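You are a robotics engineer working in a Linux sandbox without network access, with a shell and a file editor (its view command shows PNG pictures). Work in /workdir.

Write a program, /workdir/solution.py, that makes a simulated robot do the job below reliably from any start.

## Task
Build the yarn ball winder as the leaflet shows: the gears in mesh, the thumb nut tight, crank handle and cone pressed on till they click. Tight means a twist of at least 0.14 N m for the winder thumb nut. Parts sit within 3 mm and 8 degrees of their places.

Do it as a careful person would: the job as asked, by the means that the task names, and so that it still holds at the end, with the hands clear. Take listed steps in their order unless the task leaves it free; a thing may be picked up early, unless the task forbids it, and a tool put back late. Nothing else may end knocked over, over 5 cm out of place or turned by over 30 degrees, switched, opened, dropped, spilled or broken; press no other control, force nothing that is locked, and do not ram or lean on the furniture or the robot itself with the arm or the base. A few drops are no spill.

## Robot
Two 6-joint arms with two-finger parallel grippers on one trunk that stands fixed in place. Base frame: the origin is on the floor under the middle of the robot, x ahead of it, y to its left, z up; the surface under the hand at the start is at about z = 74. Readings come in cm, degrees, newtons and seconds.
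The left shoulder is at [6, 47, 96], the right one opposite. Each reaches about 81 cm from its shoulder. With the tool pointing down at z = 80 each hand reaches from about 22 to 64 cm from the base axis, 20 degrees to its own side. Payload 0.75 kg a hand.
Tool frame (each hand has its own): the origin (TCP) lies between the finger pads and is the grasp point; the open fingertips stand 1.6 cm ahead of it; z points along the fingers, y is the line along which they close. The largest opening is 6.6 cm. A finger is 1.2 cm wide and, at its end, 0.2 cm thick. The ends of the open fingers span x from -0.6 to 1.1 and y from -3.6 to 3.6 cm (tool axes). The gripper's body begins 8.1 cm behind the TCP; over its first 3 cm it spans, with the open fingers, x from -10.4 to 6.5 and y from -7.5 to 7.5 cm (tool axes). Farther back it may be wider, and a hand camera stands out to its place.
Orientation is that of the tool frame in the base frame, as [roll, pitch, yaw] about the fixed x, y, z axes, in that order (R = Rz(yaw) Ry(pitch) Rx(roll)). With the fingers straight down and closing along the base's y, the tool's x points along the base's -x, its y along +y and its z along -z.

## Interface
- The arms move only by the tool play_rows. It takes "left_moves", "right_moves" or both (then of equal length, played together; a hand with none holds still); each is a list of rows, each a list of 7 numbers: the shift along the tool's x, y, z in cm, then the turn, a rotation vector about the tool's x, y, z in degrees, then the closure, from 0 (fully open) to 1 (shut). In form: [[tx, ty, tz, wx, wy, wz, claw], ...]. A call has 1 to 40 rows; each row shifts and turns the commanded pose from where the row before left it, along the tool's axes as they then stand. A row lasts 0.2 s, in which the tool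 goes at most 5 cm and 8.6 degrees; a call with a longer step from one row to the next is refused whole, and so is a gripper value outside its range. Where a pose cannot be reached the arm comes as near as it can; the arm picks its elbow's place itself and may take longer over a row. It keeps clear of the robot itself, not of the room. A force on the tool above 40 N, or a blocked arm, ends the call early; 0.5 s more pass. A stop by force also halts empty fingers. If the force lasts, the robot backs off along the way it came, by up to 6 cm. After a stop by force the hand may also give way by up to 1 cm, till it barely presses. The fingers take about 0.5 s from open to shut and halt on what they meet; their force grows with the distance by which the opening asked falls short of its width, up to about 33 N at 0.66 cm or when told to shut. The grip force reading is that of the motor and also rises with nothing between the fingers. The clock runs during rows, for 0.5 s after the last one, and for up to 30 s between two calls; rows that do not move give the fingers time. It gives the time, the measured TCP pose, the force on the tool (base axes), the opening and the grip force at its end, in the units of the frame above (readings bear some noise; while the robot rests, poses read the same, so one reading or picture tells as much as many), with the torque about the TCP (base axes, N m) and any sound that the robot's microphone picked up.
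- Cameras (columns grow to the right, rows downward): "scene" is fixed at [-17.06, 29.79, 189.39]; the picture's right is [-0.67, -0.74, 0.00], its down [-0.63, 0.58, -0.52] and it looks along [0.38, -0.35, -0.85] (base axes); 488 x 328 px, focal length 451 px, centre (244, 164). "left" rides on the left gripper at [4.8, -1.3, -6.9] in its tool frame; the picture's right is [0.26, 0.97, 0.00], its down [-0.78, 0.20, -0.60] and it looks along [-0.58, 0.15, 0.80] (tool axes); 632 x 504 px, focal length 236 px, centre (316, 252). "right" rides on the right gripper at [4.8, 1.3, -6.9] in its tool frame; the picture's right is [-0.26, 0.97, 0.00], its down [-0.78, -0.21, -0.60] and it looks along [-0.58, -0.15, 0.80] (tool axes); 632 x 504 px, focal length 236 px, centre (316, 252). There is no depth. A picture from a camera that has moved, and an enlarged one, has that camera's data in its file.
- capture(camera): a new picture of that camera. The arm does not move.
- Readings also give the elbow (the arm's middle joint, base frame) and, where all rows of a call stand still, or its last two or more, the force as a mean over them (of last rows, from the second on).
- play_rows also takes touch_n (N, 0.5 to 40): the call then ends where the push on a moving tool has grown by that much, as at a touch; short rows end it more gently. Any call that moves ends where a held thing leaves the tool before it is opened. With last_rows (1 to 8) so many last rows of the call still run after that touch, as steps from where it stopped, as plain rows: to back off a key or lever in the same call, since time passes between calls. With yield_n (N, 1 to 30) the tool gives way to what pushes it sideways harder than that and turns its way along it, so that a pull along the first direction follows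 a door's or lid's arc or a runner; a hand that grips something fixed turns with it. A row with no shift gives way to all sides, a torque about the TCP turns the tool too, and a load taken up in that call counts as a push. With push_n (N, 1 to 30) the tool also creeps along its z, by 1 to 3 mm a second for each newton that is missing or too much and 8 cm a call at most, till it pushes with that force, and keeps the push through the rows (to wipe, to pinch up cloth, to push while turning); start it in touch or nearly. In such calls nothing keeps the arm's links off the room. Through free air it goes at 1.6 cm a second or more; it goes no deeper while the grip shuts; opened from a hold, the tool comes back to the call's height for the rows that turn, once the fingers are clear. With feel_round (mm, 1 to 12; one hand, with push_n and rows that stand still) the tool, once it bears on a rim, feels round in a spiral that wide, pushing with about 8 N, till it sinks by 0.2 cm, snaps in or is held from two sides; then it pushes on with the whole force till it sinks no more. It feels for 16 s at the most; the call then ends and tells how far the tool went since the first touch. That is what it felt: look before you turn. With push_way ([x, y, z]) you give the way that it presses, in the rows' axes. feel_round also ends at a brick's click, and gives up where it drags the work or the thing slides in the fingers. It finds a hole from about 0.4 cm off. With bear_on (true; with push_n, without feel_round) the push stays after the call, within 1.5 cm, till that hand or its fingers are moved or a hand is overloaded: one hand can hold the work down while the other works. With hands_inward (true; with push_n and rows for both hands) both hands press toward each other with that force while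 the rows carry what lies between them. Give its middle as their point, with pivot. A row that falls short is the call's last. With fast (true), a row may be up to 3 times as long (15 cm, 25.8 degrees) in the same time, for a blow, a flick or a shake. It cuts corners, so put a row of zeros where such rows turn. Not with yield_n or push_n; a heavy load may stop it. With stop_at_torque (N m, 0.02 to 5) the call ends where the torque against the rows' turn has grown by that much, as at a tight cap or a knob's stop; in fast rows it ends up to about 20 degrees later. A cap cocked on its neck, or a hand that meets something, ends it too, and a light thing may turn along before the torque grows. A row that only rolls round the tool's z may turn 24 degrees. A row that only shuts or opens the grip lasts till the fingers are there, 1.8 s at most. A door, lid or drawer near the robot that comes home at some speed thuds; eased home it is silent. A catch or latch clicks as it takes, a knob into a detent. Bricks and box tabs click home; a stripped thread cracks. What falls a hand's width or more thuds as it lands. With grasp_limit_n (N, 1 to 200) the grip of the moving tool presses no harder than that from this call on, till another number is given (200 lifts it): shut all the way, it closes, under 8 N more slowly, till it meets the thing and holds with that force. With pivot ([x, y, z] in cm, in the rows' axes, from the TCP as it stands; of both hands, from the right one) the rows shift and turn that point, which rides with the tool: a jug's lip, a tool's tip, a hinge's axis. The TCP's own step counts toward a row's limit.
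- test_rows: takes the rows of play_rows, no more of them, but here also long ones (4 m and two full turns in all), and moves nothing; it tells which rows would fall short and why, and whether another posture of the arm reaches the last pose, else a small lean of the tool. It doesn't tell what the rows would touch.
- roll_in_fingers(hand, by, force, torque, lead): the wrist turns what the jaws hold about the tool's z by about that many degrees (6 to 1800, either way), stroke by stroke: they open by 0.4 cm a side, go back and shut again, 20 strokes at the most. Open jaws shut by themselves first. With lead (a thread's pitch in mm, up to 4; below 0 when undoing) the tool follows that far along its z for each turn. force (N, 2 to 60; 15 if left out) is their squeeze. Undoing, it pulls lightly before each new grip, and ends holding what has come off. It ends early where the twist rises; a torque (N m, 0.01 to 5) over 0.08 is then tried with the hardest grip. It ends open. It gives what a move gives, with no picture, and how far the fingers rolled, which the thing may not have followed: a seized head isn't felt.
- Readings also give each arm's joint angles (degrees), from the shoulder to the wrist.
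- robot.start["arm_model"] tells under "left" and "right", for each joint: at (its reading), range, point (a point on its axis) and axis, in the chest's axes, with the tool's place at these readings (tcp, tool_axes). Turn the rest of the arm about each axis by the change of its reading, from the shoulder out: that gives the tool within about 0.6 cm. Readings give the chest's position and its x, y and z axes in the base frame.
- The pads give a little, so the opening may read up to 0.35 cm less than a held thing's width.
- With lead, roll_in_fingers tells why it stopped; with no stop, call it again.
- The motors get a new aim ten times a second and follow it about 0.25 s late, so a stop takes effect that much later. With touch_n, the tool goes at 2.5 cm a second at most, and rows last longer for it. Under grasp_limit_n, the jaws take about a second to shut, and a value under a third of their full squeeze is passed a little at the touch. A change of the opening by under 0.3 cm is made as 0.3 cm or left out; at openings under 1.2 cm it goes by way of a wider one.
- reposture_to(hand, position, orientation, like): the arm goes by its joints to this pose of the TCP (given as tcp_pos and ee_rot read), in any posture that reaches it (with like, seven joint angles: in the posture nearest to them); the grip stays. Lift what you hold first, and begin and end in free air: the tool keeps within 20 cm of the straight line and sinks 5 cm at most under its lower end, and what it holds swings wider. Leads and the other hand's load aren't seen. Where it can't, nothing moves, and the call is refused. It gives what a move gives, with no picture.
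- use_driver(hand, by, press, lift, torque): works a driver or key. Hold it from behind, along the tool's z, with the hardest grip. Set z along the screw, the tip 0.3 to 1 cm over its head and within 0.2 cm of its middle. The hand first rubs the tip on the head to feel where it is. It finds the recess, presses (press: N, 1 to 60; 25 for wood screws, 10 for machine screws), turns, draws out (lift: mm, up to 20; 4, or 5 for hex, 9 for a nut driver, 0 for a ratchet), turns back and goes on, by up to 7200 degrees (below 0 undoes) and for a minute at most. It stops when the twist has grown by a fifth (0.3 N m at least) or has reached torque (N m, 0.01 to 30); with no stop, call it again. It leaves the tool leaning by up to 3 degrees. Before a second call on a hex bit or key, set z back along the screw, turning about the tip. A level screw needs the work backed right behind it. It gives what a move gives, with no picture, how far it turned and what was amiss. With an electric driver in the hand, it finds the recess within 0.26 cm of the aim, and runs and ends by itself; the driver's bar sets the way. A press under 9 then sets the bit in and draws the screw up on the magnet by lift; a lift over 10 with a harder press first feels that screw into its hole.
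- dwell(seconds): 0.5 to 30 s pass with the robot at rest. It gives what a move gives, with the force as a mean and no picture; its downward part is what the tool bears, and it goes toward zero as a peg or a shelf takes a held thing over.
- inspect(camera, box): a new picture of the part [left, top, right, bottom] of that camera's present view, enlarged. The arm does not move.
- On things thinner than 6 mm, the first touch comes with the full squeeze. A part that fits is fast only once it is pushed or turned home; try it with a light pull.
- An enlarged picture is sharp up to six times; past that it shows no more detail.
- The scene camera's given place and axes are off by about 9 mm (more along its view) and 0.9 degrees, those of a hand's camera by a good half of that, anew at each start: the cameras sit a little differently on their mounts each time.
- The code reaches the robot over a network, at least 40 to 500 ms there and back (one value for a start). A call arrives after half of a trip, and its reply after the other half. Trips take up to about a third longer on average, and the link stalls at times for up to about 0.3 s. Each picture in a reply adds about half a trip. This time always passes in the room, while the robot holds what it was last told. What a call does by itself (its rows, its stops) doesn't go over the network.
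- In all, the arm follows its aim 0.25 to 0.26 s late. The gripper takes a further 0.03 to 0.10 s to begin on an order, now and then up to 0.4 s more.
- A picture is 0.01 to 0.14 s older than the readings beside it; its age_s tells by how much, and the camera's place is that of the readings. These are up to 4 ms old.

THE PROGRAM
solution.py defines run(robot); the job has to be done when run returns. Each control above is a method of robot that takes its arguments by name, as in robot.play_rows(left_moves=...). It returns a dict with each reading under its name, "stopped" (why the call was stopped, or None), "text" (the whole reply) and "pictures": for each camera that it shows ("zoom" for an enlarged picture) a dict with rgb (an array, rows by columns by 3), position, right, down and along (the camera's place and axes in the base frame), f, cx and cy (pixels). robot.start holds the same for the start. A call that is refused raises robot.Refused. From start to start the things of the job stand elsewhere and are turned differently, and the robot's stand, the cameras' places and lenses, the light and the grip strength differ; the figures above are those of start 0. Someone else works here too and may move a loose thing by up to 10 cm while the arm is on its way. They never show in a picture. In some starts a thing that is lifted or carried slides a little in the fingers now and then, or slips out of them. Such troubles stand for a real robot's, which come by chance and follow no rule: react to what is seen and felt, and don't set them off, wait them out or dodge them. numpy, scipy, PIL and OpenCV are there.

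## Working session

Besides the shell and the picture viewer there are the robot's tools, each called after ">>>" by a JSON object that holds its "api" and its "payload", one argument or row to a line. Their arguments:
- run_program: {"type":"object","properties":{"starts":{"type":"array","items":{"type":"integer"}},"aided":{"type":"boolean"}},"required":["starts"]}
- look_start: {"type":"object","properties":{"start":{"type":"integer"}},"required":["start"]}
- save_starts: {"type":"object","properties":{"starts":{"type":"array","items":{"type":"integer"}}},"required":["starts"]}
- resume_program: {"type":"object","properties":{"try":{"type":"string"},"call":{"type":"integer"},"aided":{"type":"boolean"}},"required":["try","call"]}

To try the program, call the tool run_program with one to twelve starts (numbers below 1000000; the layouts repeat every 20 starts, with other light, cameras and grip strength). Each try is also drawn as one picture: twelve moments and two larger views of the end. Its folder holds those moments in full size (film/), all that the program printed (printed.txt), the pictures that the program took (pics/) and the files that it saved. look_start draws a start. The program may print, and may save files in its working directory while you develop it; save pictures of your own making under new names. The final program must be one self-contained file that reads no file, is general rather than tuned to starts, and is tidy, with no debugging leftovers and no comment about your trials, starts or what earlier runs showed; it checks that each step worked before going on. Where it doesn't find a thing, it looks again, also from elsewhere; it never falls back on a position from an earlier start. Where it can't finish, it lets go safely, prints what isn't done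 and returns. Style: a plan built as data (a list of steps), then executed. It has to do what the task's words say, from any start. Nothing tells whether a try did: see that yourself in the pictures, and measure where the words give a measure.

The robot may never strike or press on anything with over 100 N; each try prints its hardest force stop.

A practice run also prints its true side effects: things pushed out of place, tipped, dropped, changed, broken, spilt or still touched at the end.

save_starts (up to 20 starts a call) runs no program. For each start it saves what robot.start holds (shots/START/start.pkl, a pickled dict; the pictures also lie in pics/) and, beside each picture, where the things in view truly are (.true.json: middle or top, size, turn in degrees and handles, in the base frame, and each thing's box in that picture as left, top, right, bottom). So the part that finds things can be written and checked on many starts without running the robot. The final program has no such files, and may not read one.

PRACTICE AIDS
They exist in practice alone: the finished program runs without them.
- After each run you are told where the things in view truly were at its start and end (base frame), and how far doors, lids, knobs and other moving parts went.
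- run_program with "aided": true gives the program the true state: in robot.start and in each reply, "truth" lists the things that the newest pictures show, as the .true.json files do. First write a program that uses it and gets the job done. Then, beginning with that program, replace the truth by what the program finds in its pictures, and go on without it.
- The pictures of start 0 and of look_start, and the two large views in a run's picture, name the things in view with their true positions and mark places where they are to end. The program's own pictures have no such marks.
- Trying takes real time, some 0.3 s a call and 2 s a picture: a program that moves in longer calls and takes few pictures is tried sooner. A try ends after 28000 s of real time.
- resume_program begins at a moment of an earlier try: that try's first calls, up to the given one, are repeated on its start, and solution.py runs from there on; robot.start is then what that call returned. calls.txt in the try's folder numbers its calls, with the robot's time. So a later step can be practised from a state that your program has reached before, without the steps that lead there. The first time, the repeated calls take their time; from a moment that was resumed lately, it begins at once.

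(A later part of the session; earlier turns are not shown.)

```bash
cd /workdir && cat m/a_geometry.py m/b_shapes.py m/c_arm.py
```

```text
"""Builds the yarn ball winder.

Both hand cameras survey the table. Every thing is found by its colour and then measured by
laying a model of its edges over the picture. The fixed base of the winder doubles as the
target on which the arms and their cameras are calibrated. PLAN, at the end, lists the steps.

Lengths are in cm, angles in radians, poses are 4 x 4 matrices in the robot's base frame.
"""
from collections import namedtuple
from functools import cache
from itertools import product

import cv2
import numpy as np
from scipy.spatial import ConvexHull
from scipy.spatial.transform import Rotation

DEG = np.pi / 180
TABLE = 74.0
UP = np.array([0.0, 0.0, 1.0])


class Setback(Exception):
    """An attempt did not work out; the step may be tried again."""


# ---------------------------------------------------------------- geometry

def rot_x(a):
    c, s = np.cos(a), np.sin(a)
    return np.array([[1, 0, 0], [0, c, -s], [0, s, c]])


def rot_y(a):
    c, s = np.cos(a), np.sin(a)
    return np.array([[c, 0, s], [0, 1, 0], [-s, 0, c]])


def rot_z(a):
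    c, s = np.cos(a), np.sin(a)
    return np.array([[c, -s, 0], [s, c, 0], [0, 0, 1]])


def turn_matrix(vector):
    return cv2.Rodrigues(np.array(vector, float))[0]


def turn_vector(matrix):
    return Rotation.from_matrix(matrix).as_rotvec()


def frame(turn=np.eye(3), place=(0, 0, 0)):
    pose = np.eye(4)
    pose[:3, :3], pose[:3, 3] = turn, place
    return pose


def invert(pose):
    return frame(pose[:3, :3].T, -pose[:3, :3].T @ pose[:3, 3])


def apply(pose, points):
    return np.asarray(points, float) @ pose[:3, :3].T + pose[:3, 3]


def shifted(pose, by):
    return frame(place=by) @ pose


def backed(tool, by):
    """The tool pose drawn back along its fingers."""
    return tool @ frame(place=(0, 0, -by))


def twist(step, centre):
    """The motion that turns by step[3:] about centre and then shifts by step[:3]."""
    turn = turn_matrix(step[3:])
    return frame(turn, centre - turn @ centre + step[:3])


def difference(goal, start, centre):
    """The twist about centre that takes start to goal."""
    motion = goal @ invert(start)
    return np.r_[apply(motion, centre) - centre, turn_vector(motion[:3, :3])]


def unit(vectors):
    return vectors / np.maximum(np.linalg.norm(vectors, axis=-1, keepdims=True), 1e-12)


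def tilt_of(pose):
    return np.arccos(np.clip(pose[2, 2], -1, 1))


def heading_of(pose):
    return np.arctan2(pose[1, 0], pose[0, 0])


def around(count):
    return np.arange(count) * 2 * np.pi / count


def circle(radius, z, count, at=(0, 0)):
    a = around(count)
    return np.c_[at[0] + radius * np.cos(a), at[1] + radius * np.sin(a), np.full(count, z)]


def spread(shift, turn, axes=np.eye(3)):
    """Weight matrix of a pose that is known to these deviations (cm, degrees) along the axes."""
    deviations = np.r_[np.broadcast_to(shift, 3), np.broadcast_to(turn, 3) * DEG]
    both = np.kron(np.eye(2), axes)
    return both @ np.diag(deviations ** -2.0) @ both.T


def hand_pose(place, heading, tilt):
    """Fingers down, leaning by tilt towards heading (both in degrees), camera on the near side."""
    return frame(rot_z(heading * DEG) @ rot_y(np.pi - tilt * DEG), place)


# ---------------------------------------------------------------- models of the things

class Shape:
    """Convex solids, together with the edges that a camera can see on them."""

    def __init__(self):
        self.faces = []
        self.corners = np.zeros((0, 3))
        self.points = np.zeros((0, 3))
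        self.tangents = np.zeros((0, 3))
        self.bulges = np.zeros(0)
        self.flanks = np.zeros((0, 6))

    @property
    def middle(self):
        return (self.corners.min(0) + self.corners.max(0)) / 2

    @property
    def radius(self):
        return np.linalg.norm(self.corners - self.middle, axis=1).max()

    def solid(self, corners):
        self.faces.append(np.unique(ConvexHull(corners).equations.round(5), axis=0))
        self.corners = np.r_[self.corners, corners]
        return self

    def box(self, xs, ys, zs):
        return self.solid([[x, y, z] for x in xs for y in ys for z in zs])

    def lathe(self, profile, at=(0, 0), outline=5):
        """A turned body from (radius, z) pairs, with that many outline points for each stretch."""
        for (r0, z0), (r1, z1) in zip(profile, profile[1:]):
            if z1 > z0:
                self.solid(np.r_[circle(r0, z0, 16, at), circle(r1, z1, 16, at)])
                for t in (np.arange(outline) + 0.5) / max(outline, 1):
                    row = [*at, r0 + (r1 - r0) * t, z0 + (z1 - z0) * t, (r1 - r0) / (z1 - z0)]
                    self.flanks = np.r_[self.flanks, [row + [-1], row + [1]]]
        return self

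    def edge(self, points, tangents, bulge=0.0):
        """With a bulge, the points are the core of a wire, whose outline is seen that far to one side."""
        self.points = np.r_[self.points, points]
        self.tangents = np.r_[self.tangents, unit(tangents)]
        self.bulges = np.r_[self.bulges, np.broadcast_to(bulge, len(points))]
        return self

    def loop(self, points, bulge=0.0):
        return self.edge(points, np.roll(points, -1, 0) - np.roll(points, 1, 0), bulge)

    def ring(self, radius, z, count=32, at=(0, 0)):
        return self.loop(circle(radius, z, count, at))

    def line(self, a, b, count):
        a, b = np.array(a, float), np.array(b, float)
        return self.edge(a + np.outer((np.arange(count) + 0.5) / count, b - a), np.tile(b - a, (count, 1)))

    def rectangle(self, xs, ys, z, counts):
        for x in xs:
            self.line((x, ys[0], z), (x, ys[1], z), counts[1])
        for y in ys:
            self.line((xs[0], y, z), (xs[1], y, z), counts[0])
        return self

    def teeth(self, count, profile, z):
        """The outline of gear teeth, from (radius, half width) pairs."""
        for angle in around(count):
            for side in (-1, 1):
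                flank = np.array([[r, side * w, z] for r, w in profile]) @ rot_z(angle).T
                for a, b in zip(flank, flank[1:]):
                    self.line(a, b, 1)
            self.edge([rot_z(angle) @ [profile[-1][0], 0, z]], rot_z(angle)[:, 1:2].T)
        return self

    def add(self, other, pose):
        """Takes in another shape that stands upright at this pose."""
        for faces in other.faces:
            normals = faces[:, :3] @ pose[:3, :3].T
            self.faces.append(np.c_[normals, faces[:, 3] - normals @ pose[:3, 3]])
        self.corners = np.r_[self.corners, apply(pose, other.corners)]
        flanks = other.flanks.copy()
        flanks[:, [0, 1, 3]] = apply(pose, flanks[:, [0, 1, 3]])
        self.flanks = np.r_[self.flanks, flanks]
        return self.edge(apply(pose, other.points), other.tangents @ pose[:3, :3].T, other.bulges)

    def outline(self, eye):
        """Points and tangents of the edges, and of the turned bodies' outlines as seen from eye."""
        at, (radius, z, slope, side) = self.flanks[:, :2], self.flanks[:, 2:].T
        towards = eye[:2] - at
        cosine = (radius + slope * (eye[2] - z)) / np.linalg.norm(towards, axis=1)
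        angle = np.arctan2(towards[:, 1], towards[:, 0]) + side * np.arccos(np.clip(cosine, -1, 1))
        out = np.c_[np.cos(angle), np.sin(angle)]
        real = abs(cosine) < 1
        points = np.c_[at + out * radius[:, None], z]
        tangents = unit(np.c_[out * slope[:, None], np.ones(len(z))])
        edges = self.points + self.bulges[:, None] * unit(np.cross(self.tangents, eye - self.points))
        return np.r_[edges, points[real]], np.r_[self.tangents, tangents[real]]

    def hides(self, points, eye, margin=-0.01):
        """Which of the points the solids, grown by margin, hide from the eye."""
        hidden = np.zeros(len(points), bool)
        for faces in self.faces:
            a = points @ faces[:, :3].T + faces[:, 3] - margin
            b = faces[:, :3] @ eye + faces[:, 3] - margin
            crossing = a / np.where(a == b, 1e-9, a - b)
            enter = np.where((a > 0) & (b < 0), crossing, 0).max(1)
            leave = np.where((a < 0) & (b > 0), crossing, 1).min(1)
            hidden |= (enter < leave) & ~((a > 0) & (b > 0)).any(1)
        return hidden

    def distance(self, points):
        return np.min([(points @ faces[:, :3].T + faces[:, 3]).max(1) for faces in self.faces], axis=0)


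DECK = 2.0
PLAIN_AXLE, THREADED_AXLE, MORTISE = (-3.025, 0), (6.21, 0), (-11.22, 0)
CRANK_PIN = (4.43, 0)


def base_shape():
    xs, ys = (-13.5, 13.5), (-4.5, 4.5)
    shape = Shape().box(xs, ys, (0, DECK)).rectangle(xs, ys, DECK, (36, 14)).rectangle(xs, ys, 0, (16, 8))
    for x in (-12.25, 12.25):
        for y in (-3.32, 3.32):
            shape.ring(0.44, DECK + 0.02, 10, (x, y))
    shape.rectangle((MORTISE[0] - 0.44, MORTISE[0] + 0.44), (-0.74, 0.74), DECK, (3, 4))
    for at, top, plain in ((PLAIN_AXLE, 4.17, 4.0), (THREADED_AXLE, 5.1, 3.8)):
        shape.lathe([(0.39, DECK), (0.39, DECK + plain)], at, 8)
        shape.lathe([(0.39, DECK + plain), (0.39, DECK + top - 0.1)], at, 0)
        shape.ring(0.29, DECK + top, 10, at).ring(0.39, DECK, 10, at)
    return shape


def spacer_shape():
    shape = Shape().lathe([(1.1, 0), (1.1, 0.93)], outline=4).lathe([(1.1, 0.93), (1.03, 1)], outline=0)
    return shape.ring(1.1, 0.07).ring(1.1, 0.93).ring(1.03, 1).ring(0.506, 1, 24).ring(0.506, 0, 24)


def nut_shape():
    """The rim has 24 lobes; its edge points lie on the crests and in the troughs by turns."""
    shape = Shape().lathe([(0.8, 0), (0.8, 0.36), (1.36, 0.36), (1.36, 1.22)], outline=0)
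    radii = np.tile([1.43, 1.37], 24)
    return shape.ring(radii, 0.36, 48).ring(radii, 1.22, 48).ring(0.52, 1.3, 24).ring(0.76, 0, 24)


def small_gear_shape():
    shape = Shape().lathe([(3.15, 0), (3.15, 1)], outline=0)
    shape.teeth(14, [(2.28, 0.3), (2.6, 0.324), (2.85, 0.268), (3.15, 0.104)], 1)
    shape.lathe([(1.6, 1), (1.6, 2.15), (0.95, 2.15), (0.95, 3.45)], outline=4)
    shape.lathe([(1.02, 3.6), (0.85, 4)], outline=0)
    return shape.ring(1.6, 1).ring(1.6, 2.15).ring(0.95, 2.15, 20).ring(0.85, 4, 24)


def large_gear_shape():
    shape = Shape().lathe([(6.75, 0), (6.75, 1)], outline=0)
    shape.teeth(32, [(5.88, 0.31), (6.2, 0.32), (6.45, 0.27), (6.75, 0.1)], 1)
    shape.lathe([(1.5, 1), (1.5, 2.75)], outline=6).ring(1.5, 1).ring(1.5, 2.75, 40).ring(0.41, 2.75, 20)
    shape.lathe([(0.7, 1), (0.7, 1.2)], CRANK_PIN, 0).lathe([(0.29, 1.2), (0.29, 3.4)], CRANK_PIN, 8)
    return shape.ring(0.7, 1.2, 20, CRANK_PIN).ring(0.22, 3.4, 8, CRANK_PIN)


def crank_shape():
    shape = Shape().lathe([(0.79, 0), (0.79, 2.37)], outline=10)
    shape.lathe([(0.79, 2.37), (0.96, 3.5), (0.95, 4.3), (0.42, 4.9)], outline=4)
    return shape.ring(0.79, 0, 24).ring(0.79, 2.37, 16).ring(0.42, 4.9, 12).ring(0.39, 0, 12)


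def cone_shape():
    shape = Shape().lathe([(3.5, 0), (3.5, 0.31)], outline=0).lathe([(2, 0.31), (2, 1.76)], outline=3)
    shape.lathe([(2, 1.76), (1.57, 8.32)], outline=18).lathe([(1.57, 8.32), (1.7, 8.58), (1.7, 8.9)], outline=1)
    return shape.ring(3.5, 0, 48).ring(3.5, 0.31, 48).ring(2, 0.31, 24).ring(1.62, 9, 28).ring(1.15, 0, 20)


def guide_shape():
    """The origin lies in the shoulder above the tenon; a wire eye stands on the top."""
    xs, ys, top, tenon = (-0.79, 0.79), (-0.99, 0.99), 8.0, ((-0.36, 0.36), (-0.7, 0.7))
    shape = Shape().box(xs, ys, (0, top)).rectangle(xs, ys, top, (4, 4)).rectangle(xs, ys, 0, (8, 10))
    shape.box(*tenon, (-1.6, 0)).rectangle(*tenon, -1.6, (4, 8)).box((-0.005, 0.005), (-0.9, 0.9), (top, 9.9))
    for x in xs:
        for y in ys:
            shape.line((x, y, 0), (x, y, top), 16)
    eye = circle(0.78, 0, 14)[:, [2, 0, 1]] + 9 * UP
    return shape.loop(eye, 0.13).loop(eye, -0.13)


def holder_shape():
    xs, ys = (-6, 6), (-2.4, 2.4)
    shape = Shape().box(xs, ys, (0, 1.8)).rectangle(xs, ys, 1.8, (22, 10)).rectangle(xs, ys, 0, (10, 5))
    return shape.lathe([(0.27, 1.8), (0.27, 3.2)], (3, 0), 3)


def leaflet_shape():
    """A tent card; its face looks along -y."""
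    foot, ridge = [[x, y, 0] for x in (-21, 21) for y in (-9.65, 9.65)], [[-21, 0, 26.5], [21, 0, 26.5]]
    shape = Shape().solid(foot + ridge).line(foot[0], foot[2], 30)
    return shape.line(foot[0], (-21, -6.4, 9), 12).line(foot[2], (21, -6.4, 9), 12)


def finger_edges(opening):
    """The outline of the fingertips as the hand's own camera sees it."""
    shape = Shape().box((-1, 1), (-1, 1), (-1, 1))
    shape.faces = []
    for side in (-1, 1):
        near, far, outer = [np.array([x, side * (opening / 2 + y), 1.6])
                            for x, y in ((0.87, -0.01), (-0.1, -0.01), (0.87, 0.21))]
        shape.line(near, far, 8).line(far, far + 3 * np.array([-0.353, side * 0.098, -1]), 16)
        shape.line(outer, outer + 3 * np.array([0.205, side * 0.434, -1]), 16)
    return shape


def finger_solids(opening):
    """What the fingers hide from the hand's own camera."""
    shape = Shape()
    sections = ((1.6, -0.1, 0.87, 0.0, 0.21), (-4.0, -2.3, 2.4, 0.4, 2.9), (-9.0, -2.5, 2.6, 0.4, 3.6))
    for side in (-1, 1):
        shape.solid([[x, side * (opening / 2 + y), z] for z, x0, x1, y0, y1 in sections
                     for x in (x0, x1) for y in (y0, y1)])
    return shape


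@cache
def hand_points(opening):
    """Points on the fingers and the gripper's body, each with the room that it needs: x, y, z, room."""
    points = []
    for back in (0, 0.4, 0.8, 1.3, 1.9, 2.6, 3.4, 4.3, 5.3, 6.5, 8):
        for x in np.linspace(max(-0.6 - 0.27 * back, -2.6), 0.9 + 0.21 * back, 3 if back < 3 else 5):
            for y in np.linspace(0.1 * min(back, 4), 0.3 + 0.43 * back, 2 if back < 3 else 4):
                points += [[x, side * (opening / 2 + y), 1.6 - back, 0.08 + 0.05 * back] for side in (-1, 1)]
    for box in (((-3.5, 3.5), (-7.5, 7.5), (-11, -8.1)), ((-10.4, -3.5), (-3, 3), (-14, -8.1)),
                ((3.5, 6.5), (-2.5, 2.5), (-11, -6.5)), ((-3.5, 3.5), (-3.5, 3.5), (-22, -12))):
        xs, ys, zs = [np.linspace(low, high, int((high - low) / 1.4) + 2) for low, high in box]
        points += [[x, y, z, 0.4] for x in xs for y in ys for z in zs
                   if x in box[0] or y in box[1] or z in box[2]]
    return np.array(points)


# ---------------------------------------------------------------- the arms

UPPER_ARM, FOREARM, HAND, ELBOW_BEND = 30.585, 30.0, 19.98, 11.227 * DEG
JOINT_LOW = np.array([-150, -95, 24, -168, 10, -168]) * DEG
JOINT_HIGH = np.array([150, 69, 165, 168, 120, 168]) * DEG
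FULL_OPENING = 6.6


def chain(shoulder, q):
    """The place and axis of each of the six joints, and the tool's pose."""
    waist = rot_z(q[0])
    elbow = shoulder + UPPER_ARM * (waist @ rot_y(q[1] + ELBOW_BEND))[:, 2]
    forearm = waist @ rot_y(q[1] + q[2])
    wrist = elbow + FOREARM * forearm[:, 2]
    rolled = forearm @ rot_z(q[3])
    tool = rolled @ rot_y(q[4]) @ rot_z(q[5])
    places = np.array([shoulder, shoulder, elbow, wrist, wrist, wrist])
    axes = np.array([UP, waist[:, 1], waist[:, 1], forearm[:, 2], rolled[:, 1], tool[:, 2]])
    return places, axes, frame(tool, wrist + HAND * tool[:, 2])


def joints_for(shoulder, poses):
    """Joint angles for a pose or a stack of poses; the arm comes out straight where it is too short."""
    turn = poses[..., :3, :3]
    wrist = poses[..., :3, 3] - HAND * turn[..., 2] - shoulder
    reach = np.clip(np.linalg.norm(wrist, axis=-1), 1, UPPER_ARM + FOREARM - 1e-9)
    waist = np.arctan2(wrist[..., 1], wrist[..., 0])
    lift = (np.arctan2(np.hypot(wrist[..., 0], wrist[..., 1]), wrist[..., 2]) - ELBOW_BEND
            - np.arccos((UPPER_ARM ** 2 + reach ** 2 - FOREARM ** 2) / (2 * UPPER_ARM * reach)))
    elbow = np.arccos((reach ** 2 - UPPER_ARM ** 2 - FOREARM ** 2) / (2 * UPPER_ARM * FOREARM)) + ELBOW_BEND
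    forearm = Rotation.from_euler("ZY", np.stack([waist, lift + elbow], -1)).as_matrix()
    rest = np.swapaxes(forearm, -1, -2) @ turn
    return np.stack([waist, lift, elbow, np.arctan2(rest[..., 1, 2], rest[..., 0, 2]),
                     np.arccos(np.clip(rest[..., 2, 2], -1, 1)),
                     np.arctan2(rest[..., 2, 1], -rest[..., 2, 0])], -1)


def joint_room(q):
    """How far the nearest joint is from the end of its usable range."""
    return np.minimum(q - JOINT_LOW, JOINT_HIGH - q).min(-1)


def gravity_load(shoulder, q):
    """The torque of the arm's own weight on each joint, in N m."""
    places, axes, tool = chain(shoulder, q)
    elbow, wrist = places[2], places[3]
    load = np.zeros(6)
    for mass, centre, joints in ((0.8, 0.35 * shoulder + 0.65 * elbow, 2), (0.73, 0.37 * elbow + 0.63 * wrist, 3),
                                 (0.73, apply(tool, (-0.9, 0, -10.3)), 6)):
        lever = (centre - places[:joints]) / 100
        load[:joints] += 9.81 * mass * (axes[:joints, 1] * lever[:, 0] - axes[:joints, 0] * lever[:, 1])
    return load


class Arm:
    """One arm: what its readings mean, and how its soft joints are brought to a pose.

    errors holds the joints' offsets (6), their give under the arm's weight (6), and the twist
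    of the camera on its mount (6).
    lag is reading minus order for each joint when it last moved up (row 0) or down (row 1).
    """

    def __init__(self, robot, side):
        self.robot, self.side = robot, side
        self.shoulder = np.array(robot.start["chest position"]) + [6, 47 if side == "left" else -47, 0]
        self.errors = np.zeros(18)
        self.lag = np.array([[-0.15, 0.25, 0.05, -0.08, -0.2, -0.2], [0.18, 1.6, 0.5, 0.12, 0.35, 0.2]]) * DEG
        self.falling = np.zeros(6, bool)
        self.claw, self.held, self.heard = 0.0, None, ""
        self.read(robot.start)
        self.order = self.joints
        picture = robot.start["pictures"][side]
        self.given_mount = invert(chain(self.shoulder, self.joints)[2]) @ camera_of(picture)
        self.focal, self.picture_size = picture["f"], np.array(np.shape(picture["rgb"])[1::-1])

    def read(self, reply):
        turn = Rotation.from_euler("xyz", reply[self.side + "_ee_rot"], degrees=True).as_matrix()
        self.joints = joints_for(self.shoulder, frame(turn, reply[self.side + "_tcp_pos"]))
        self.opening = reply[self.side + "_gripper_width"]
        self.heard += str(reply.get("heard") or "")
        self.reply = reply

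    def misreading(self, q, errors):
        return errors[:6] + errors[6:12] * gravity_load(self.shoulder, q)

    def tool_at(self, q, errors):
        return chain(self.shoulder, q + self.misreading(q, errors))[2]

    def mount(self, errors):
        return twist(errors[12:], self.given_mount[:3, 3]) @ self.given_mount

    @property
    def pose(self):
        """Where the tool truly is."""
        return self.tool_at(self.joints, self.errors)

    def joints_at(self, pose):
        """The joint readings at which the tool truly has this pose."""
        q = joints_for(self.shoulder, pose)
        return q - self.misreading(q - self.misreading(q, self.errors), self.errors)

    def rows_to(self, orders):
        """Rows that lead through the ordered joint angles, each within the limits of one row."""
        rows, last = [], self.order
        for order in orders:
            for count in range(1, 60):
                poses = [chain(self.shoulder, last + (order - last) * k / count)[2] for k in range(count + 1)]
                steps = [invert(a) @ b for a, b in zip(poses, poses[1:])]
                steps = np.array([np.r_[step[:3, 3], turn_vector(step[:3, :3]) / DEG] for step in steps])
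                if (np.linalg.norm(steps.reshape(-1, 2, 3), axis=2) < (4.8, 8.4)).all():
                    break
            rows += [[*map(float, step), self.claw] for step in steps]
            last = order
        return rows

    def play(self, orders, rest=1):
        rows = self.rows_to(orders) + [[0.0] * 6 + [self.claw]] * rest
        for first in range(0, len(rows), 40):
            self.read(self.robot.play_rows(**{self.side + "_moves": rows[first:first + 40]}))
            if self.reply["stopped"]:
                why = self.reply["stopped"]
                self.anchor()
                raise Setback(f"the {self.side} arm {why}")
        if len(orders):
            self.order = orders[-1]

    def anchor(self):
        """Makes the commanded pose known again by ordering the pose that the arm already has."""
        self.order = self.joints
        try:
            self.read(self.robot.reposture_to(hand=self.side, position=list(self.reply[self.side + "_tcp_pos"]),
                                              orientation=list(self.reply[self.side + "_ee_rot"])))
        except self.robot.Refused:
            pass

    def follow(self, path, rest=1):
        """Leads the joint readings along the path, ordering each joint ahead by its friction."""
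        orders, last = [], self.joints
        for q in path:
            moves = abs(q - last) > 0.05 * DEG
            self.falling = np.where(moves, q < last, self.falling)
            last = np.where(moves, q, last)
            orders.append(q - np.where(self.falling, self.lag[1], self.lag[0]))
        self.play(orders, rest)

    def learn_lag(self):
        """Call this after a gentle move through free air."""
        surprise = self.joints - self.order - np.where(self.falling, self.lag[1], self.lag[0])
        self.lag += np.clip(surprise, -DEG, DEG) * np.where([~self.falling, self.falling], 0.8, 0.4)
        self.lag[1] = np.maximum(self.lag[1], self.lag[0] + 0.1 * DEG)

    def glide(self, goal, step=1.0, rest=1):
        """Moves the tool along a straight line, step cm a row."""
        start = self.pose
        way = difference(goal, start, start[:3, 3])
        count = int(max(np.linalg.norm(way[:3]) / step, np.linalg.norm(way[3:]) / (4 * DEG))) + 1
        shares = np.r_[np.arange(1, count) / count, 1 - 0.3 / count, 1]
        path = np.array([self.joints_at(twist(way * share, start[:3, 3]) @ start) for share in shares])
        if joint_room(path).min() < -6 * DEG:
            raise Setback(f"the {self.side} arm cannot reach that far")
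        self.follow(path, rest)

    def settle(self, goal, point=(0, 0, 0), within=0.05, tries=5, step=1.0):
        """Glides to the goal through free air and corrects until the given point of the tool is there."""
        for _ in range(tries):
            self.glide(goal, step)
            self.learn_lag()
            miss = apply(self.pose, point) - apply(goal, point)
            if np.hypot(*miss[:2]) < within and abs(miss[2]) < 2 * within:
                break

    def roll(self, angle, step, **stop):
        """Turns the wrist alone, by step a row; returns whether a stop ended the turn."""
        count = int(np.ceil(abs(angle) / step))
        rows = [[0.0] * 5 + [float(angle / count / DEG), self.claw]] * count + [[0.0] * 6 + [self.claw]]
        self.read(self.robot.play_rows(**{self.side + "_moves": rows}, **stop))
        self.order = self.joints if self.reply["stopped"] else self.order + np.r_[np.zeros(5), angle]
        return bool(self.reply["stopped"])

    def push(self, force):
        """Presses straight down with that force."""
        self.read(self.robot.play_rows(**{self.side + "_moves": [[0.0] * 6 + [self.claw]] * 8},
                                       push_n=force, push_way=[float(share) for share in -self.pose[2, :3]]))

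    def grip(self, opening):
        self.claw = float(np.clip(1 - opening / FULL_OPENING, 0, 1))
        self.play([], rest=2)
```

```bash
cd /workdir && cat m/i_planning.py
```

```text
# ---------------------------------------------------------------- planning a move

# host: what the part sits on. place: where, in the host's frame. depth: how far it slides on.
# turns: gives the turns about its axis that the part may have there.
# catch: how far above its place it stops until it is screwed or pressed home. lean: the hand's greatest lean there.
Seat = namedtuple("Seat", "host place depth turns catch lean", defaults=(0.0, 90))

# grasp: the tool's pose in the part's frame. width: the part's, between the fingers.
# opening: that of the fingers as they come and go. goal: the pose that the part is to have.
# seat: the seat in which the move ends; None for a halt on the table.
Move = namedtuple("Move", "part arm grasp width opening cost goal seat", defaults=(None, None))

STAND_OFFS = (8.0, 3.0)
HOVER = 0.7
FINGER_GAPS = ((1.3, 0.0), (0.6, 3.0))
PAD_MIDDLE = 0.2
DETOUR_COST, DEAD_END_COST, TILT_COST, SHAKY_COST, MISS_COST = 1.5, 12.0, 2.5, 5.0, 12.0


def any_turn(bench):
    return around(24)


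def either_way(bench):
    return around(2)


def pin_outwards(bench):
    """The large gear's turns that keep its pin away from the small gear."""
    return np.arange(-105, 106, 7.5) * DEG


def in_mesh(bench):
    """The small gear's turns at which its teeth fall between those of the large gear."""
    large = heading_of(invert(bench.base.pose) @ bench.named(LARGE_GEAR.name)[0].pose)
    return (np.pi - 32 * large) / 14 + around(14)


def seated_poses(bench, seat):
    host = bench.named(seat.host.name)[0]
    place = apply(host.pose, seat.place)
    return np.array([frame(bench.base.pose[:3, :3] @ rot_z(turn), place) for turn in seat.turns(bench)])


@cache
def hand_hull(opening):
    points = hand_points(opening)
    return points[ConvexHull(points[:, :3]).vertices]


def above_table(tools, opening):
    hull = hand_hull(opening)
    return (tools[:, 2, :3] @ hull[:, :3].T - hull[:, 3]).min(1) + tools[:, 2, 3] > LOW_FLOOR


def grasps_of(part, grip, opening):
    """The tool's poses in the part's frame, with the fingertips as deep as the part and its support allow."""
    def depth(height, tool):
        corner = abs(tool[2, :2]) @ [0.67, opening / 2 + 0.3]
        return (height - 0.17 - corner) / max(-tool[2, 2], 0.01)

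    aim = np.array([0, 0, grip.height])
    above_support = apply(part.pose, aim)[2] - apply(part.pose, part.shape.corners)[:, 2].min()
    grasps = []
    for skew, side, lean in product(grip.skews, around(grip.sides), np.union1d(grip.leans, np.negative(grip.leans))):
        own = frame(rot_x(skew * DEG) @ rot_z(side) @ rot_y(np.pi - lean * DEG), aim)
        deep = min(depth(grip.height - grip.floor, own), depth(above_support, part.pose @ own), grip.depth)
        if deep > 0.35 and (part.pose @ own)[2, 2] < 0.1 and (not skew or tilt_of(part.pose) > 45 * DEG):
            grasps.append(own @ frame(place=(-PAD_MIDDLE, 0, deep - 1.6)))
    grasps = np.array(grasps).reshape(-1, 4, 4)
    return grasps[above_table(part.pose @ grasps, opening)]


def lean_of(tools):
    return np.arccos(np.clip(-tools[..., 2, 2], -1, 1)) / DEG


def lean_cost(tools, easy_lean):
    """Leaning costs a little, and soon a lot once the hand comes down near the table."""
    return (lean_of(tools) / easy_lean) ** 2 + (np.maximum(lean_of(tools) - 50, 0) / 12) ** 2


def lift_of(part):
    """How far the part has to rise before it is free."""
    return 1.0 + (part.seat.depth if part.seat else 1.6 if part.kind is GUIDE else 0.2)


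def stations_cost(arm, stations):
    """The strain of working through the stations, and the joint angles at the first."""
    joints = [joints_for(arm.shoulder, tools) - arm.errors[:6] for tools in stations]
    smooth = np.max([abs(q - joints[0]).max(-1) for q in joints], axis=0) < 45 * DEG
    return np.where(smooth, np.max([strain(q) for q in joints], axis=0), np.inf), joints[0]


def crowding(bench, stations, points, left_out=()):
    """The cost of little room around the hand: high if it may graze something, infinite if it would hit it."""
    room = np.min([bench.room(tools, points, left_out) for tools in stations], axis=0)
    return np.interp(room, (-0.3, -0.01, 0, 0.4), (25, 10, 0.4, 0), left=np.inf)


def taking_costs(bench, arm, picks, lift, points, left_out=()):
    """For each tool pose, the cost of closing in on it and lifting a part from there."""
    stations = [picks, shifted(picks, UP * lift)] + [backed(picks, by) for by in STAND_OFFS]
    costs = stations_cost(arm, stations)[0]
    usable = np.isfinite(costs)
    if usable.any():
        costs[usable] += crowding(bench, [tools[usable] for tools in stations], points, left_out)
    return 0.7 * costs + lean_cost(picks, 60)


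def grips_on(bench, part, gap):
    """All the ways in which a hand could grip the part as it lies, whatever is around it."""
    for grip in part.kind.grips:
        opening = round(grip.width + grip.spare + gap, 2)
        grasps = grasps_of(part, grip, opening)
        for arm in bench.arms if len(grasps) else ():
            yield Move(part, arm, grasps, grip.width, opening, grip.cost)


def ways_to_take(bench, part, gap):
    """The grips on the part that are in reach and clear of everything; for a held part, the one that it is in."""
    if part.carrier in bench.arms:
        arm = part.carrier
        return [Move(part, arm, invert(part.local), arm.opening, min(round(arm.opening + gap, 1), FULL_OPENING), 0.0)]
    ways = []
    for grips in () if bench.arm.held else grips_on(bench, part, gap):
        costs = taking_costs(bench, grips.arm, part.pose @ grips.grasp, lift_of(part), hand_points(grips.opening))
        ways += [grips._replace(grasp=grasp, cost=grips.cost + cost)
                 for grasp, cost in zip(grips.grasp, costs) if np.isfinite(cost)]
    return ways


def blindness(way):
    """The cost of a grip in which the camera looks along a tall part, so that its lower end is hidden."""
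    eye, heights = (way.grasp @ way.arm.given_mount)[:3, 3], way.part.shape.corners[:, 2]
    return 0.5 * np.ptp(heights) * max(1 - np.arctan2(np.hypot(*eye[:2]), eye[2] - heights.min()) / (20 * DEG), 0)


def rise_at(seat):
    """From how far above its goal a part comes straight down: on a seat, or (None) on the table."""
    return HOVER + (seat.depth if seat else 0.6)


def ways_to_goals(way, goals, penalties, seat, count=40):
    """The cheapest moves that begin with this grip and end within reach and above the table."""
    if not seat and way.part.kind not in (GUIDE, LARGE_GEAR):
        goals = goals @ frame(rot_z(-np.arctan2(way.grasp[1, 2], way.grasp[0, 2])))
    tools = goals @ way.grasp
    cost, joints = stations_cost(way.arm, [tools, shifted(tools, UP * rise_at(seat)), backed(tools, 4)])
    cost += lean_cost(tools, 25) + blindness(way) if seat else lean_cost(tools, 60)
    cost[(lean_of(tools) > (seat.lean if seat else 90) + 1) | ~above_table(tools, way.opening)] = np.inf
    cost += way.cost + penalties + 0.03 * abs(joints - joints_for(way.arm.shoulder, way.part.pose @ way.grasp)).sum(-1)
    return [way._replace(goal=goals[k], cost=cost[k], seat=seat)
            for k in np.argsort(cost)[:count] if np.isfinite(cost[k])]


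def placing_cost(bench, move):
    """The move's cost, with that of the crowding where it ends."""
    tool = move.goal @ move.grasp
    stations = np.array([tool, shifted(tool, UP * rise_at(move.seat)), backed(tool, 4)])
    return move.cost + crowding(bench, [stations], hand_points(move.opening), [move.part]).max()


def has_route(bench, move):
    part = move.part
    lifted = shifted(part.pose @ move.grasp, UP * (0 if move.arm.held else lift_of(part)))
    points = moving_points(round(move.width, 1), part, invert(move.grasp))
    return bench.route(move.arm, lifted, shifted(move.goal @ move.grasp, UP * rise_at(move.seat)), points, [part])


def best_move(bench, part, goals, penalties, seat=None):
    """The cheapest way to take the part and bring it to one of the goals; or None."""
    best = None
    for gap, surcharge in FINGER_GAPS:
        if not len(goals) or (best and best.cost < surcharge + 2):
            break
        moves = [move for way in ways_to_take(bench, part, gap)
                 for move in ways_to_goals(way, goals, penalties + surcharge, seat)]
        routes = 0
        for move in sorted(moves, key=lambda option: option.cost)[:1500]:
            to_beat = best.cost - 0.02 if best else np.inf
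            if routes > 25 or move.cost > to_beat:
                break
            move = move._replace(cost=placing_cost(bench, move))
            if move.cost < to_beat:
                routes += 1
                best = move if has_route(bench, move) else best
    return best


def onward_costs(bench, part, poses, goals, penalties, seat=None):
    """For poses in which the part rests alike, the cost of bringing it from there to one of the goals."""
    there, costs = Thing(part.kind, poses[0]), np.full(len(poses), np.inf)
    for grips in grips_on(bench, there, FINGER_GAPS[0][0]):
        if grips.cost >= 2:
            continue
        moves = [move._replace(part=part) for grasp in grips.grasp
                 for move in ways_to_goals(grips._replace(grasp=grasp), goals, penalties, seat, 3)]
        good = {}
        for move in sorted(moves, key=lambda option: option.cost)[:150]:
            lean = round(lean_of(move.grasp)), np.sign(move.grasp[2, 0]), part.kind is GUIDE and round(move.grasp[0, 1])
            if len(good) < 8 and lean not in good and placing_cost(bench, move) < move.cost + 1:
                good[lean] = move
        for move in good.values():
            costs = np.minimum(costs, move.cost + taking_costs(bench, move.arm, poses @ move.grasp, lift_of(there),
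                                                               hand_points(move.opening)[::5], [part]))
    return costs


def resting_places(bench, part, seat):
    """Poses on free parts of the table, each with the cost of going on from there."""
    kind, shoulder = part.kind, bench.arms[0].shoulder
    places = np.array([[x, y, TABLE] for x in np.arange(26, 60, 2.5) for y in np.arange(-52, 12, 2.5)])
    gaps = np.min([thing.shape.distance(apply(invert(thing.pose), places + UP * height))
                   for thing in bench.others(part) for height in (0.5, 4)], axis=0)
    gaps = np.minimum(gaps, places[:, 0] - bench.edge - 1.5) - kind.shape.radius
    costs = 0.3 * np.maximum(5 - gaps, 0) + 0.012 * np.linalg.norm(places - part.middle, axis=1)
    remote = (np.maximum(abs(np.linalg.norm((places - shoulder)[:, :2], axis=1) - 43) - 5, 0) / 8) ** 2
    chosen = []
    for index in np.argsort(costs + 0.3 * remote):
        if gaps[index] > 1.5 and all(np.linalg.norm(places[index] - places[other]) > 3 for other in chosen):
            chosen.append(index)
    chosen = np.repeat(chosen[:50], 12).astype(int)
    goals, penalties = np.zeros((0, 4, 4)), np.zeros(0)
    for rest in sorted(kind.rests, key=tilt_of) if len(chosen) else ():
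        poses = np.array([resting(kind, rest, places[index], n * 30 * DEG) for n, index in enumerate(chosen)])
        onward = onward_costs(bench, part, poses, seated_poses(bench, seat), 0, seat) if seat else np.inf
        if seat and len(goals) and onward.min() > penalties.min() + DETOUR_COST + 1:
            easiest = np.argsort(penalties)[:100]
            onward = np.minimum(onward, onward_costs(bench, part, poses, goals[easiest], penalties[easiest] + DETOUR_COST))
        onward = np.minimum(onward, DEAD_END_COST + remote[chosen] + TILT_COST * tilt_of(rest))
        shaky = SHAKY_COST * (kind is GUIDE and tilt_of(rest) < DEG)
        goals, penalties = np.r_[goals, poses], np.r_[penalties, costs[chosen] + onward + shaky]
    return goals, penalties


def move_aside(bench, part, seat=None):
    """A move to a free place on the table; if a seat is given, to one from which that is easily reached."""
    return best_move(bench, part, *resting_places(bench, part, seat))


def next_move(bench, part, seat):
    """The move to the seat; or to a halt on the table, if that makes the seat much easier to reach; or None."""
    direct = best_move(bench, part, seated_poses(bench, seat), MISS_COST * part.misses, seat)
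    reluctance = 0.5 + DETOUR_COST * max(part.halts - 1, 0) + 14 * (part.kind is GUIDE and tilt_of(part.pose) < 45 * DEG)
    if direct and direct.cost < reluctance + 2:
        return direct
    aside = move_aside(bench, part, seat)
    return aside if aside and (not direct or aside.cost + reluctance < direct.cost) else direct


def choose_move(bench, parts, seat):
    """The best move for one of the parts; failing that, a move that takes a neighbour out of the way."""
    held = [bench.arm.held] if bench.arm.held else []
    moves = [next_move(bench, part, seat) for part in parts if part in held or not held]
    if not any(moves):
        others = held or [thing for thing in bench.loose() if thing not in parts and thing.kind is not GUIDE
                          and min(gap_between(thing, other) for other in [*parts, bench.base]) < 4]
        moves = [move_aside(bench, thing) for thing in others]
    if not any(moves):
        for part in parts if not held else ():
            bench.lose(part)
        raise Setback(f"there is no way to move the {parts[0].name}")
    return min(filter(None, moves), key=lambda move: move.cost)


def gap_between(a, b):
    skins = [apply(invert(one.pose) @ other.pose, np.r_[other.shape.corners, other.shape.points])
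             for one, other in ((a, b), (b, a))]
    return min(a.shape.distance(skins[0]).min(), b.shape.distance(skins[1]).min())


def in_the_way(bench, part, stand_ins):
    """Whether the part lies on something, or the stand-ins would touch it or shut it in."""
    if rest_near(part.kind, part.pose, TABLE) is None:
        return True
    return bool(stand_ins) and (min(gap_between(part, other) for other in stand_ins) < 1 or not move_aside(bench, part))


def clearing_move(bench, seats):
    """Builds the winder in thought; returns a move for the first part that has to make room, or None."""
    things, stand_ins = bench.things, []
    for kind, seat in seats:
        for part in bench.loose(kind) if kind is not GUIDE else ():
            bench.things = stand_ins + things
            places = in_the_way(bench, part, stand_ins) and resting_places(bench, part, seat)
            bench.things = things
            move = places and best_move(bench, part, *places)
            if move:
                return move
        bench.things = stand_ins + things
        poses = seated_poses(bench, seat)
        bench.things = things
        stand_ins.append(Thing(kind, poses[len(poses) // 2]))
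    return None
```

```bash
cd /workdir && cat m/j_handling.py
```

```text
# ---------------------------------------------------------------- measuring close up

SEEN, FAINTLY_SEEN = 0.36, 0.28
NUT_COLLAR = Shape().lathe([(0.7, 0.05), (0.7, 1.2)], outline=0).ring(0.76, 0)


def turned(part, turns):
    """The part's pose turned about its middle by each of the rotation vectors (degrees)."""
    return [twist(np.r_[0, 0, 0, turn * DEG], part.middle) @ part.pose for turn in turns]


def spins_of(part):
    """The turns about its own axis (degrees) by which a toothed part may have crept."""
    return (0, -4, 4, 8) if part.kind in TOOTHED else (0,)


def best_fit(views, kind, starts, weight, screens):
    """The best fit from any of the starts; one that is reversed from the first has to be clearly better."""
    fits = [fit(views, kind.shape, start, weight, screens, slack=0.3) for start in starts]
    best = max(fits, key=lambda found: found.score + 0.04 * found.pose[:3, 2] @ starts[0][:3, 2])
    return best._replace(pose=best_twin(views, kind, best.pose, screens, loyalty=3))


def spun(kind, pose):
    """The pose, turned about its own axis over the pitch of the thing's teeth."""
    return [pose @ frame(rot_z(spin - kind.spins[2])) for spin in kind.spins] if kind in TOOTHED else [pose]


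def end_for_end(kind, pose):
    return pose @ twist(np.r_[0, 0, 0, np.pi, 0, 0], kind.shape.middle)


def by_collar(view, pose, screens):
    """The nut's pose or its reverse, by whether the face that the camera sees has the faint collar."""
    facing = unit(view.eye - pose[:3, 3]) @ pose[:3, 2]
    collar_seen = pose if facing < 0 else end_for_end(NUT, pose)
    agreement = agreement_in(view, NUT_COLLAR, collar_seen, screens, faint=0.1)
    if abs(facing) < 0.5 or len(agreement) < 16 or 0.2 < agreement.mean() < 0.35:
        return pose
    return pose if (facing < 0) == (agreement.mean() > 0.3) else end_for_end(NUT, pose)


def measure_loose(bench, part, reach):
    """Measures a part that should lie within reach of its known place, though perhaps the other way round."""
    kind, view, screens = part.kind, look(bench.arm, surroundings(part, reach)), bench.others(part)
    lies = abs(part.pose[2, 2]) < 0.7
    headings = range(-12, 13, 4) if lies or kind is GUIDE else [0]
    poses = [pose for other in turned(part, np.outer(headings, UP)) for pose in spun(kind, other)]
    starts = [part.pose] + search(view, part.shape, poses, reach, screens)[:3]
    if kind is CRANK and lies:
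        starts += search(view, part.shape, [end_for_end(kind, pose) for pose in poses], reach, screens)[:2]
    found = best_fit([view], kind, starts, rest_weight(kind, part.pose, 0.4), screens)
    note("loose", part, found)
    if found.score < SEEN:
        bench.lose(part)
        raise Setback(f"the {part.name} is not where it was")
    pose = by_collar(view, found.pose, screens) if kind is NUT else found.pose
    part.put(levelled(kind, surfaced(view, kind, pose)))


def measure_held(bench):
    """Measures how the part sits in the fingers, where it may have slid or swung; returns the view."""
    arm, part = bench.arm, bench.arm.held
    view, closing = look(arm, surroundings(part, 1.3)), arm.pose[:3, 1]
    across, askew = np.cross(part.pose[:3, 2], closing), np.arcsin(part.pose[:3, 2] @ closing) / DEG
    straighter = np.linspace(0, -askew, int(abs(askew) / 6) + 1) if abs(askew) < 60 else [0]
    against_pads = np.r_[0, 0, 0, across] / (0.7 * DEG if abs(askew) < 6 else 4 * DEG)
    fits = []
    for swings, reach, enough in ((range(-18, 19, 6), 0.8, 0.5), (range(-64, 65, 8), 1.8, 0)):
        turns = [swing * closing + angle * unit(across) for swing in swings for angle in straighter]
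        poses = [pose @ frame(rot_z(spin * DEG)) for pose in turned(part, turns) for spin in spins_of(part)]
        starts = [part.pose] + search(view, part.shape, poses, reach, level=False)[:3]
        fits.append(best_fit([view], part.kind, starts, spread(0.3, 5) + np.outer(against_pads, against_pads),
                             bench.others(part)))
        if fits[-1].score > enough:
            break
    found = fits[-1] if fits[-1].score > fits[0].score + 0.08 else fits[0]
    note("held", part, found)
    if found.score > FAINTLY_SEEN:
        part.put(found.pose, arm)
    return view


def measure_winder(bench, close_view):
    """Measures how the gears on the base are turned, and then the base together with them."""
    base, whole = bench.base, base_shape()
    views = [look(bench.arm, surroundings(base, 0.5)), close_view]
    gears = [thing for thing in bench.things if thing.fitted and thing.kind in (LARGE_GEAR, SMALL_GEAR)]
    for gear in gears:
        riders = [thing for thing in bench.things if thing.carrier is gear and thing.kind is CRANK]
        shape = Shape().add(gear.shape, frame())
        for rider in riders:
            shape.add(rider.shape, rider.local)
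        found = best_fit(views, gear.kind._replace(shape=shape), spun(gear.kind, gear.pose),
                         spread(0.15, (0.3, 0.3, 5)), bench.others(gear, *riders))
        note("gear", gear, found)
        if found.score > SEEN and found.count > 30:
            gear.local = frame(rot_z(heading_of(invert(base.pose) @ found.pose)), gear.local[:3, 3])
        whole.add(gear.shape, gear.local)
    found = fit(views, whole, base.pose, spread(0.15, 0.3), bench.others(base, *gears), bench.home, slack=0.3)
    note("base", base, found)
    base.put(found.pose)


def put_on_seat(bench, part, height):
    """Notes that the part stands on the axis of its seat at that height."""
    host = bench.named(part.seat.host.name)[0]
    turn = rot_z(heading_of(invert(host.pose) @ part.pose))
    part.put(host.pose @ frame(turn, part.seat.place + height * UP), host)


def height_over_seat(bench, part):
    """Measures how far above its place a part on the winder is, from elsewhere if need be."""
    arm, seat, screens = bench.arm, part.seat, bench.others(part)
    put_on_seat(bench, part, seat.catch)
    for vantage in [None, *varied(arm, vantages(bench, arm, part.middle, 18), 2)]:
        if vantage is not None:
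            bench.travel(arm, vantage)
        view = look(arm, surroundings(part, 1.5))
        measure_winder(bench, view)
        starts = [part.pose @ frame(rot_z(spin * DEG), (0, 0, height - seat.catch))
                  for height in np.arange(0, seat.depth, 0.1) for spin in spins_of(part)]
        starts.sort(key=lambda pose: -agreement_in(view, part.shape, pose, screens).sum())
        found = best_fit([view], part.kind, starts[:5], spread((0.05, 0.05, 0.5), (1, 1, 5)), screens)
        height = found.pose[2, 3] - part.pose[2, 3] + seat.catch
        note("over", part, found, height)
        if found.score > SEEN:
            part.put(found.pose)
            put_on_seat(bench, part, height)
            return height
    bench.lose(part)
    raise Setback(f"the {part.name} is not on the winder")


# ---------------------------------------------------------------- taking and leaving parts

EMPTY = 0.7
HOPS = [0.06 * np.sqrt(n) * rot_z(2.4 * n)[0] for n in (0, 0, *range(1, 15))]


def take(bench, move):
    """Closes in on the part, looking again on the way, grips it and lifts it free."""
    arm, part = move.arm, move.part
    planned = part.pose @ move.grasp
    bench.travel(arm, backed(planned, STAND_OFFS[0]))
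    arm.grip(move.opening)
    for stand_off, reach in zip(STAND_OFFS, (1.5, 0.6)):
        arm.settle(backed(part.pose @ move.grasp, stand_off), within=0.3)
        measure_loose(bench, part, reach)
        drift = difference(part.pose @ move.grasp, planned, planned[:3, 3])
        if np.linalg.norm(drift[:3]) > 1.2 or np.linalg.norm(drift[3:]) > 12 * DEG:
            raise Setback(f"the {part.name} lies otherwise than it did")
    tool = part.pose @ move.grasp
    arm.settle(tool, within=0.12, tries=3, step=0.6)
    note("arrive", arm.pose[:3, 3] - tool[:3, 3])
    if np.linalg.norm((arm.pose - tool)[:3, 3]) > 0.7:
        raise Setback(f"the fingers are held up near the {part.name}")
    arm.grip(0)
    note("grip", arm.opening, move.width)
    if not max(move.width - 0.6, EMPTY) < arm.opening < move.opening - 0.25:
        raise Setback(f"the fingers have missed the {part.name}")
    part.put(part.pose, arm)
    arm.held = part
    lift_free(arm)
    measure_held(bench)


def lift_free(arm):
    arm.glide(shifted(arm.pose, UP * (lift_of(arm.held) + 0.5)), step=0.4)
    arm.held.seat = None


def bring(arm, pose, **how):
    """Settles the hand so that the part which it holds has this pose."""
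    arm.settle(pose @ invert(arm.held.local), arm.held.local[:3, 3], **how)


def let_go(arm, opening):
    arm.follow([arm.joints])
    arm.held.put(arm.held.pose)
    arm.held = None
    arm.grip(opening)


def withdraw(bench):
    """Draws the hand back along its fingers: by 4 cm, or further where that is free."""
    arm = bench.arm
    tools = np.array([backed(arm.pose, by) for by in (4, 6, 8)])
    free = bench.room(tools, hand_points(round(arm.opening, 1))) > 0
    free &= joint_room(joints_for(arm.shoulder, tools)) > 0
    arm.glide(tools[np.cumprod(free[1:]).sum()], step=0.6)


def set_down(bench, move):
    """Puts the held part on the table."""
    arm, part = move.arm, move.part
    above = shifted(move.goal, UP * rise_at(None))
    bench.travel(arm, above @ invert(part.local))
    measure_held(bench)
    bring(arm, above, within=0.2)
    arm.glide(shifted(move.goal, -0.3 * UP) @ invert(part.local), step=0.25)
    note("down", part.pose[:3, 3] - move.goal[:3, 3], difference(part.pose, move.goal, part.middle)[3:] / DEG)
    let_go(arm, move.opening)
    part.put(move.goal)
    part.halts, part.misses = part.halts + 1, 0
    withdraw(bench)
    measure_loose(bench, part, 1.0)


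def seated_pose(bench, move):
    """Of the poses that the part may have on its seat, the one nearest to the move's goal."""
    return max(seated_poses(bench, move.seat), key=lambda pose: np.trace(pose[:3, :3].T @ move.goal[:3, :3]))


def goal_in_view(bench, move):
    """Measures the held part and the winder in the same picture; returns the seated pose."""
    measure_winder(bench, measure_held(bench))
    return seated_pose(bench, move)


def line_up(bench, move, aside):
    """Holds the part just above the way in to its seat, but for aside; returns the pose that it then aims at."""
    arm, part = move.arm, move.part
    for _ in range(4):
        goal = shifted(goal_in_view(bench, move), aside)
        above = shifted(goal, UP * rise_at(move.seat))
        miss = difference(above, part.pose, part.pose[:3, 3])
        note("miss", miss[:3], miss[3:] / DEG)
        if np.linalg.norm(miss[:3]) < 0.35 and np.linalg.norm(miss[3:]) < 1.5 * DEG:
            break
        bring(arm, above, within=0.08, step=0.5)
    bring(arm, shifted(goal, UP * (move.seat.depth + 0.35)), within=0.08, tries=3, step=0.2)
    note("lined", part.pose[:3, 3] - goal[:3, 3])
    return goal


def lower(bench, move, goal, height, step):
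    """Lowers the held part to that height over the goal; returns whether it is seen to have slid that far."""
    arm, part, seat = move.arm, move.part, move.seat
    arm.glide(shifted(goal, UP * height) @ invert(part.local), step)
    goal, expected = goal_in_view(bench, move), max(height, seat.catch)
    note("lower", height, part.pose[:3, 3] - goal[:3, 3], difference(part.pose, goal, goal[:3, 3])[3:] / DEG, arm.reply[arm.side + "_wrist_force"])
    return part.pose[2, 3] - goal[2, 3] < expected + min(0.45, 0.6 * (seat.depth - expected))


def insert(bench, move):
    """Finds the way in, in hops; lowers the part as far as it slides by itself, and lets go of it."""
    arm, part, seat = move.arm, move.part, move.seat
    bench.travel(arm, shifted(move.goal, UP * rise_at(seat)) @ invert(part.local))
    part.misses += 1
    for either in bench.arms:
        either.heard = ""
    for hop in HOPS:
        goal = line_up(bench, move, hop)
        part.seat = seat
        if lower(bench, move, goal, seat.depth - 0.65, 0.1):
            break
        arm.glide(shifted(arm.pose, UP * HOVER), step=0.3)
        part.seat = None
    else:
        raise Setback(f"the {part.name} does not find its way in")
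    if seat.depth - seat.catch > 0.65 and not lower(bench, move, seated_pose(bench, move), seat.catch - 0.2, 0.2):
        raise Setback(f"the {part.name} does not slide on")
    part.misses = 0
    let_go(arm, move.opening)
    withdraw(bench)


def perform(bench, move):
    """Does the next half of a move: the taking, or, with the part in hand, the leaving."""
    note("move", move.part, move.arm.side, "held" if move.arm.held else "take", "seat" if move.seat else "table", round(lean_of(move.part.pose @ move.grasp)), round(lean_of(move.goal @ move.grasp)), float(move.cost), float(move.opening), move.part.middle, move.goal[:3, 3], round(tilt_of(move.goal) / DEG))
    if move.arm.held is None:
        take(bench, move)
    elif move.seat:
        insert(bench, move)
    else:
        set_down(bench, move)


def put_on(bench, kind, seat):
    """Sees to it that a part of this kind stands on the seat, as far down as it slides by itself; returns it."""
    for _ in range(12):
        if bench.lost or not bench.loose(kind):
            seek_missing(bench)
        parts = bench.loose(kind)
        if not parts:
            raise Setback(f"the {kind.name} is nowhere to be seen")
        for part in parts:
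            if part.seat is seat and height_over_seat(bench, part) < seat.catch + 0.3:
                return part
        perform(bench, choose_move(bench, parts, seat))
    raise Setback(f"the {kind.name} does not get to its place")


def recover(bench):
    """Gets the hand free after a setback. It keeps a part that it still holds."""
    arm, part = bench.arm, bench.arm.held
    arm.anchor()
    low = arm.pose[2, 3] < HIGH_FLOOR + 5
    if part:
        arm.grip(0)
        if arm.opening > EMPTY:
            return lift_free(arm) if low else None
        let_go(arm, 3)
        if not part.seat:
            bench.lose(part)
    elif arm.claw == 1:
        arm.grip(arm.opening + 1)
    if low:
        withdraw(bench)
```

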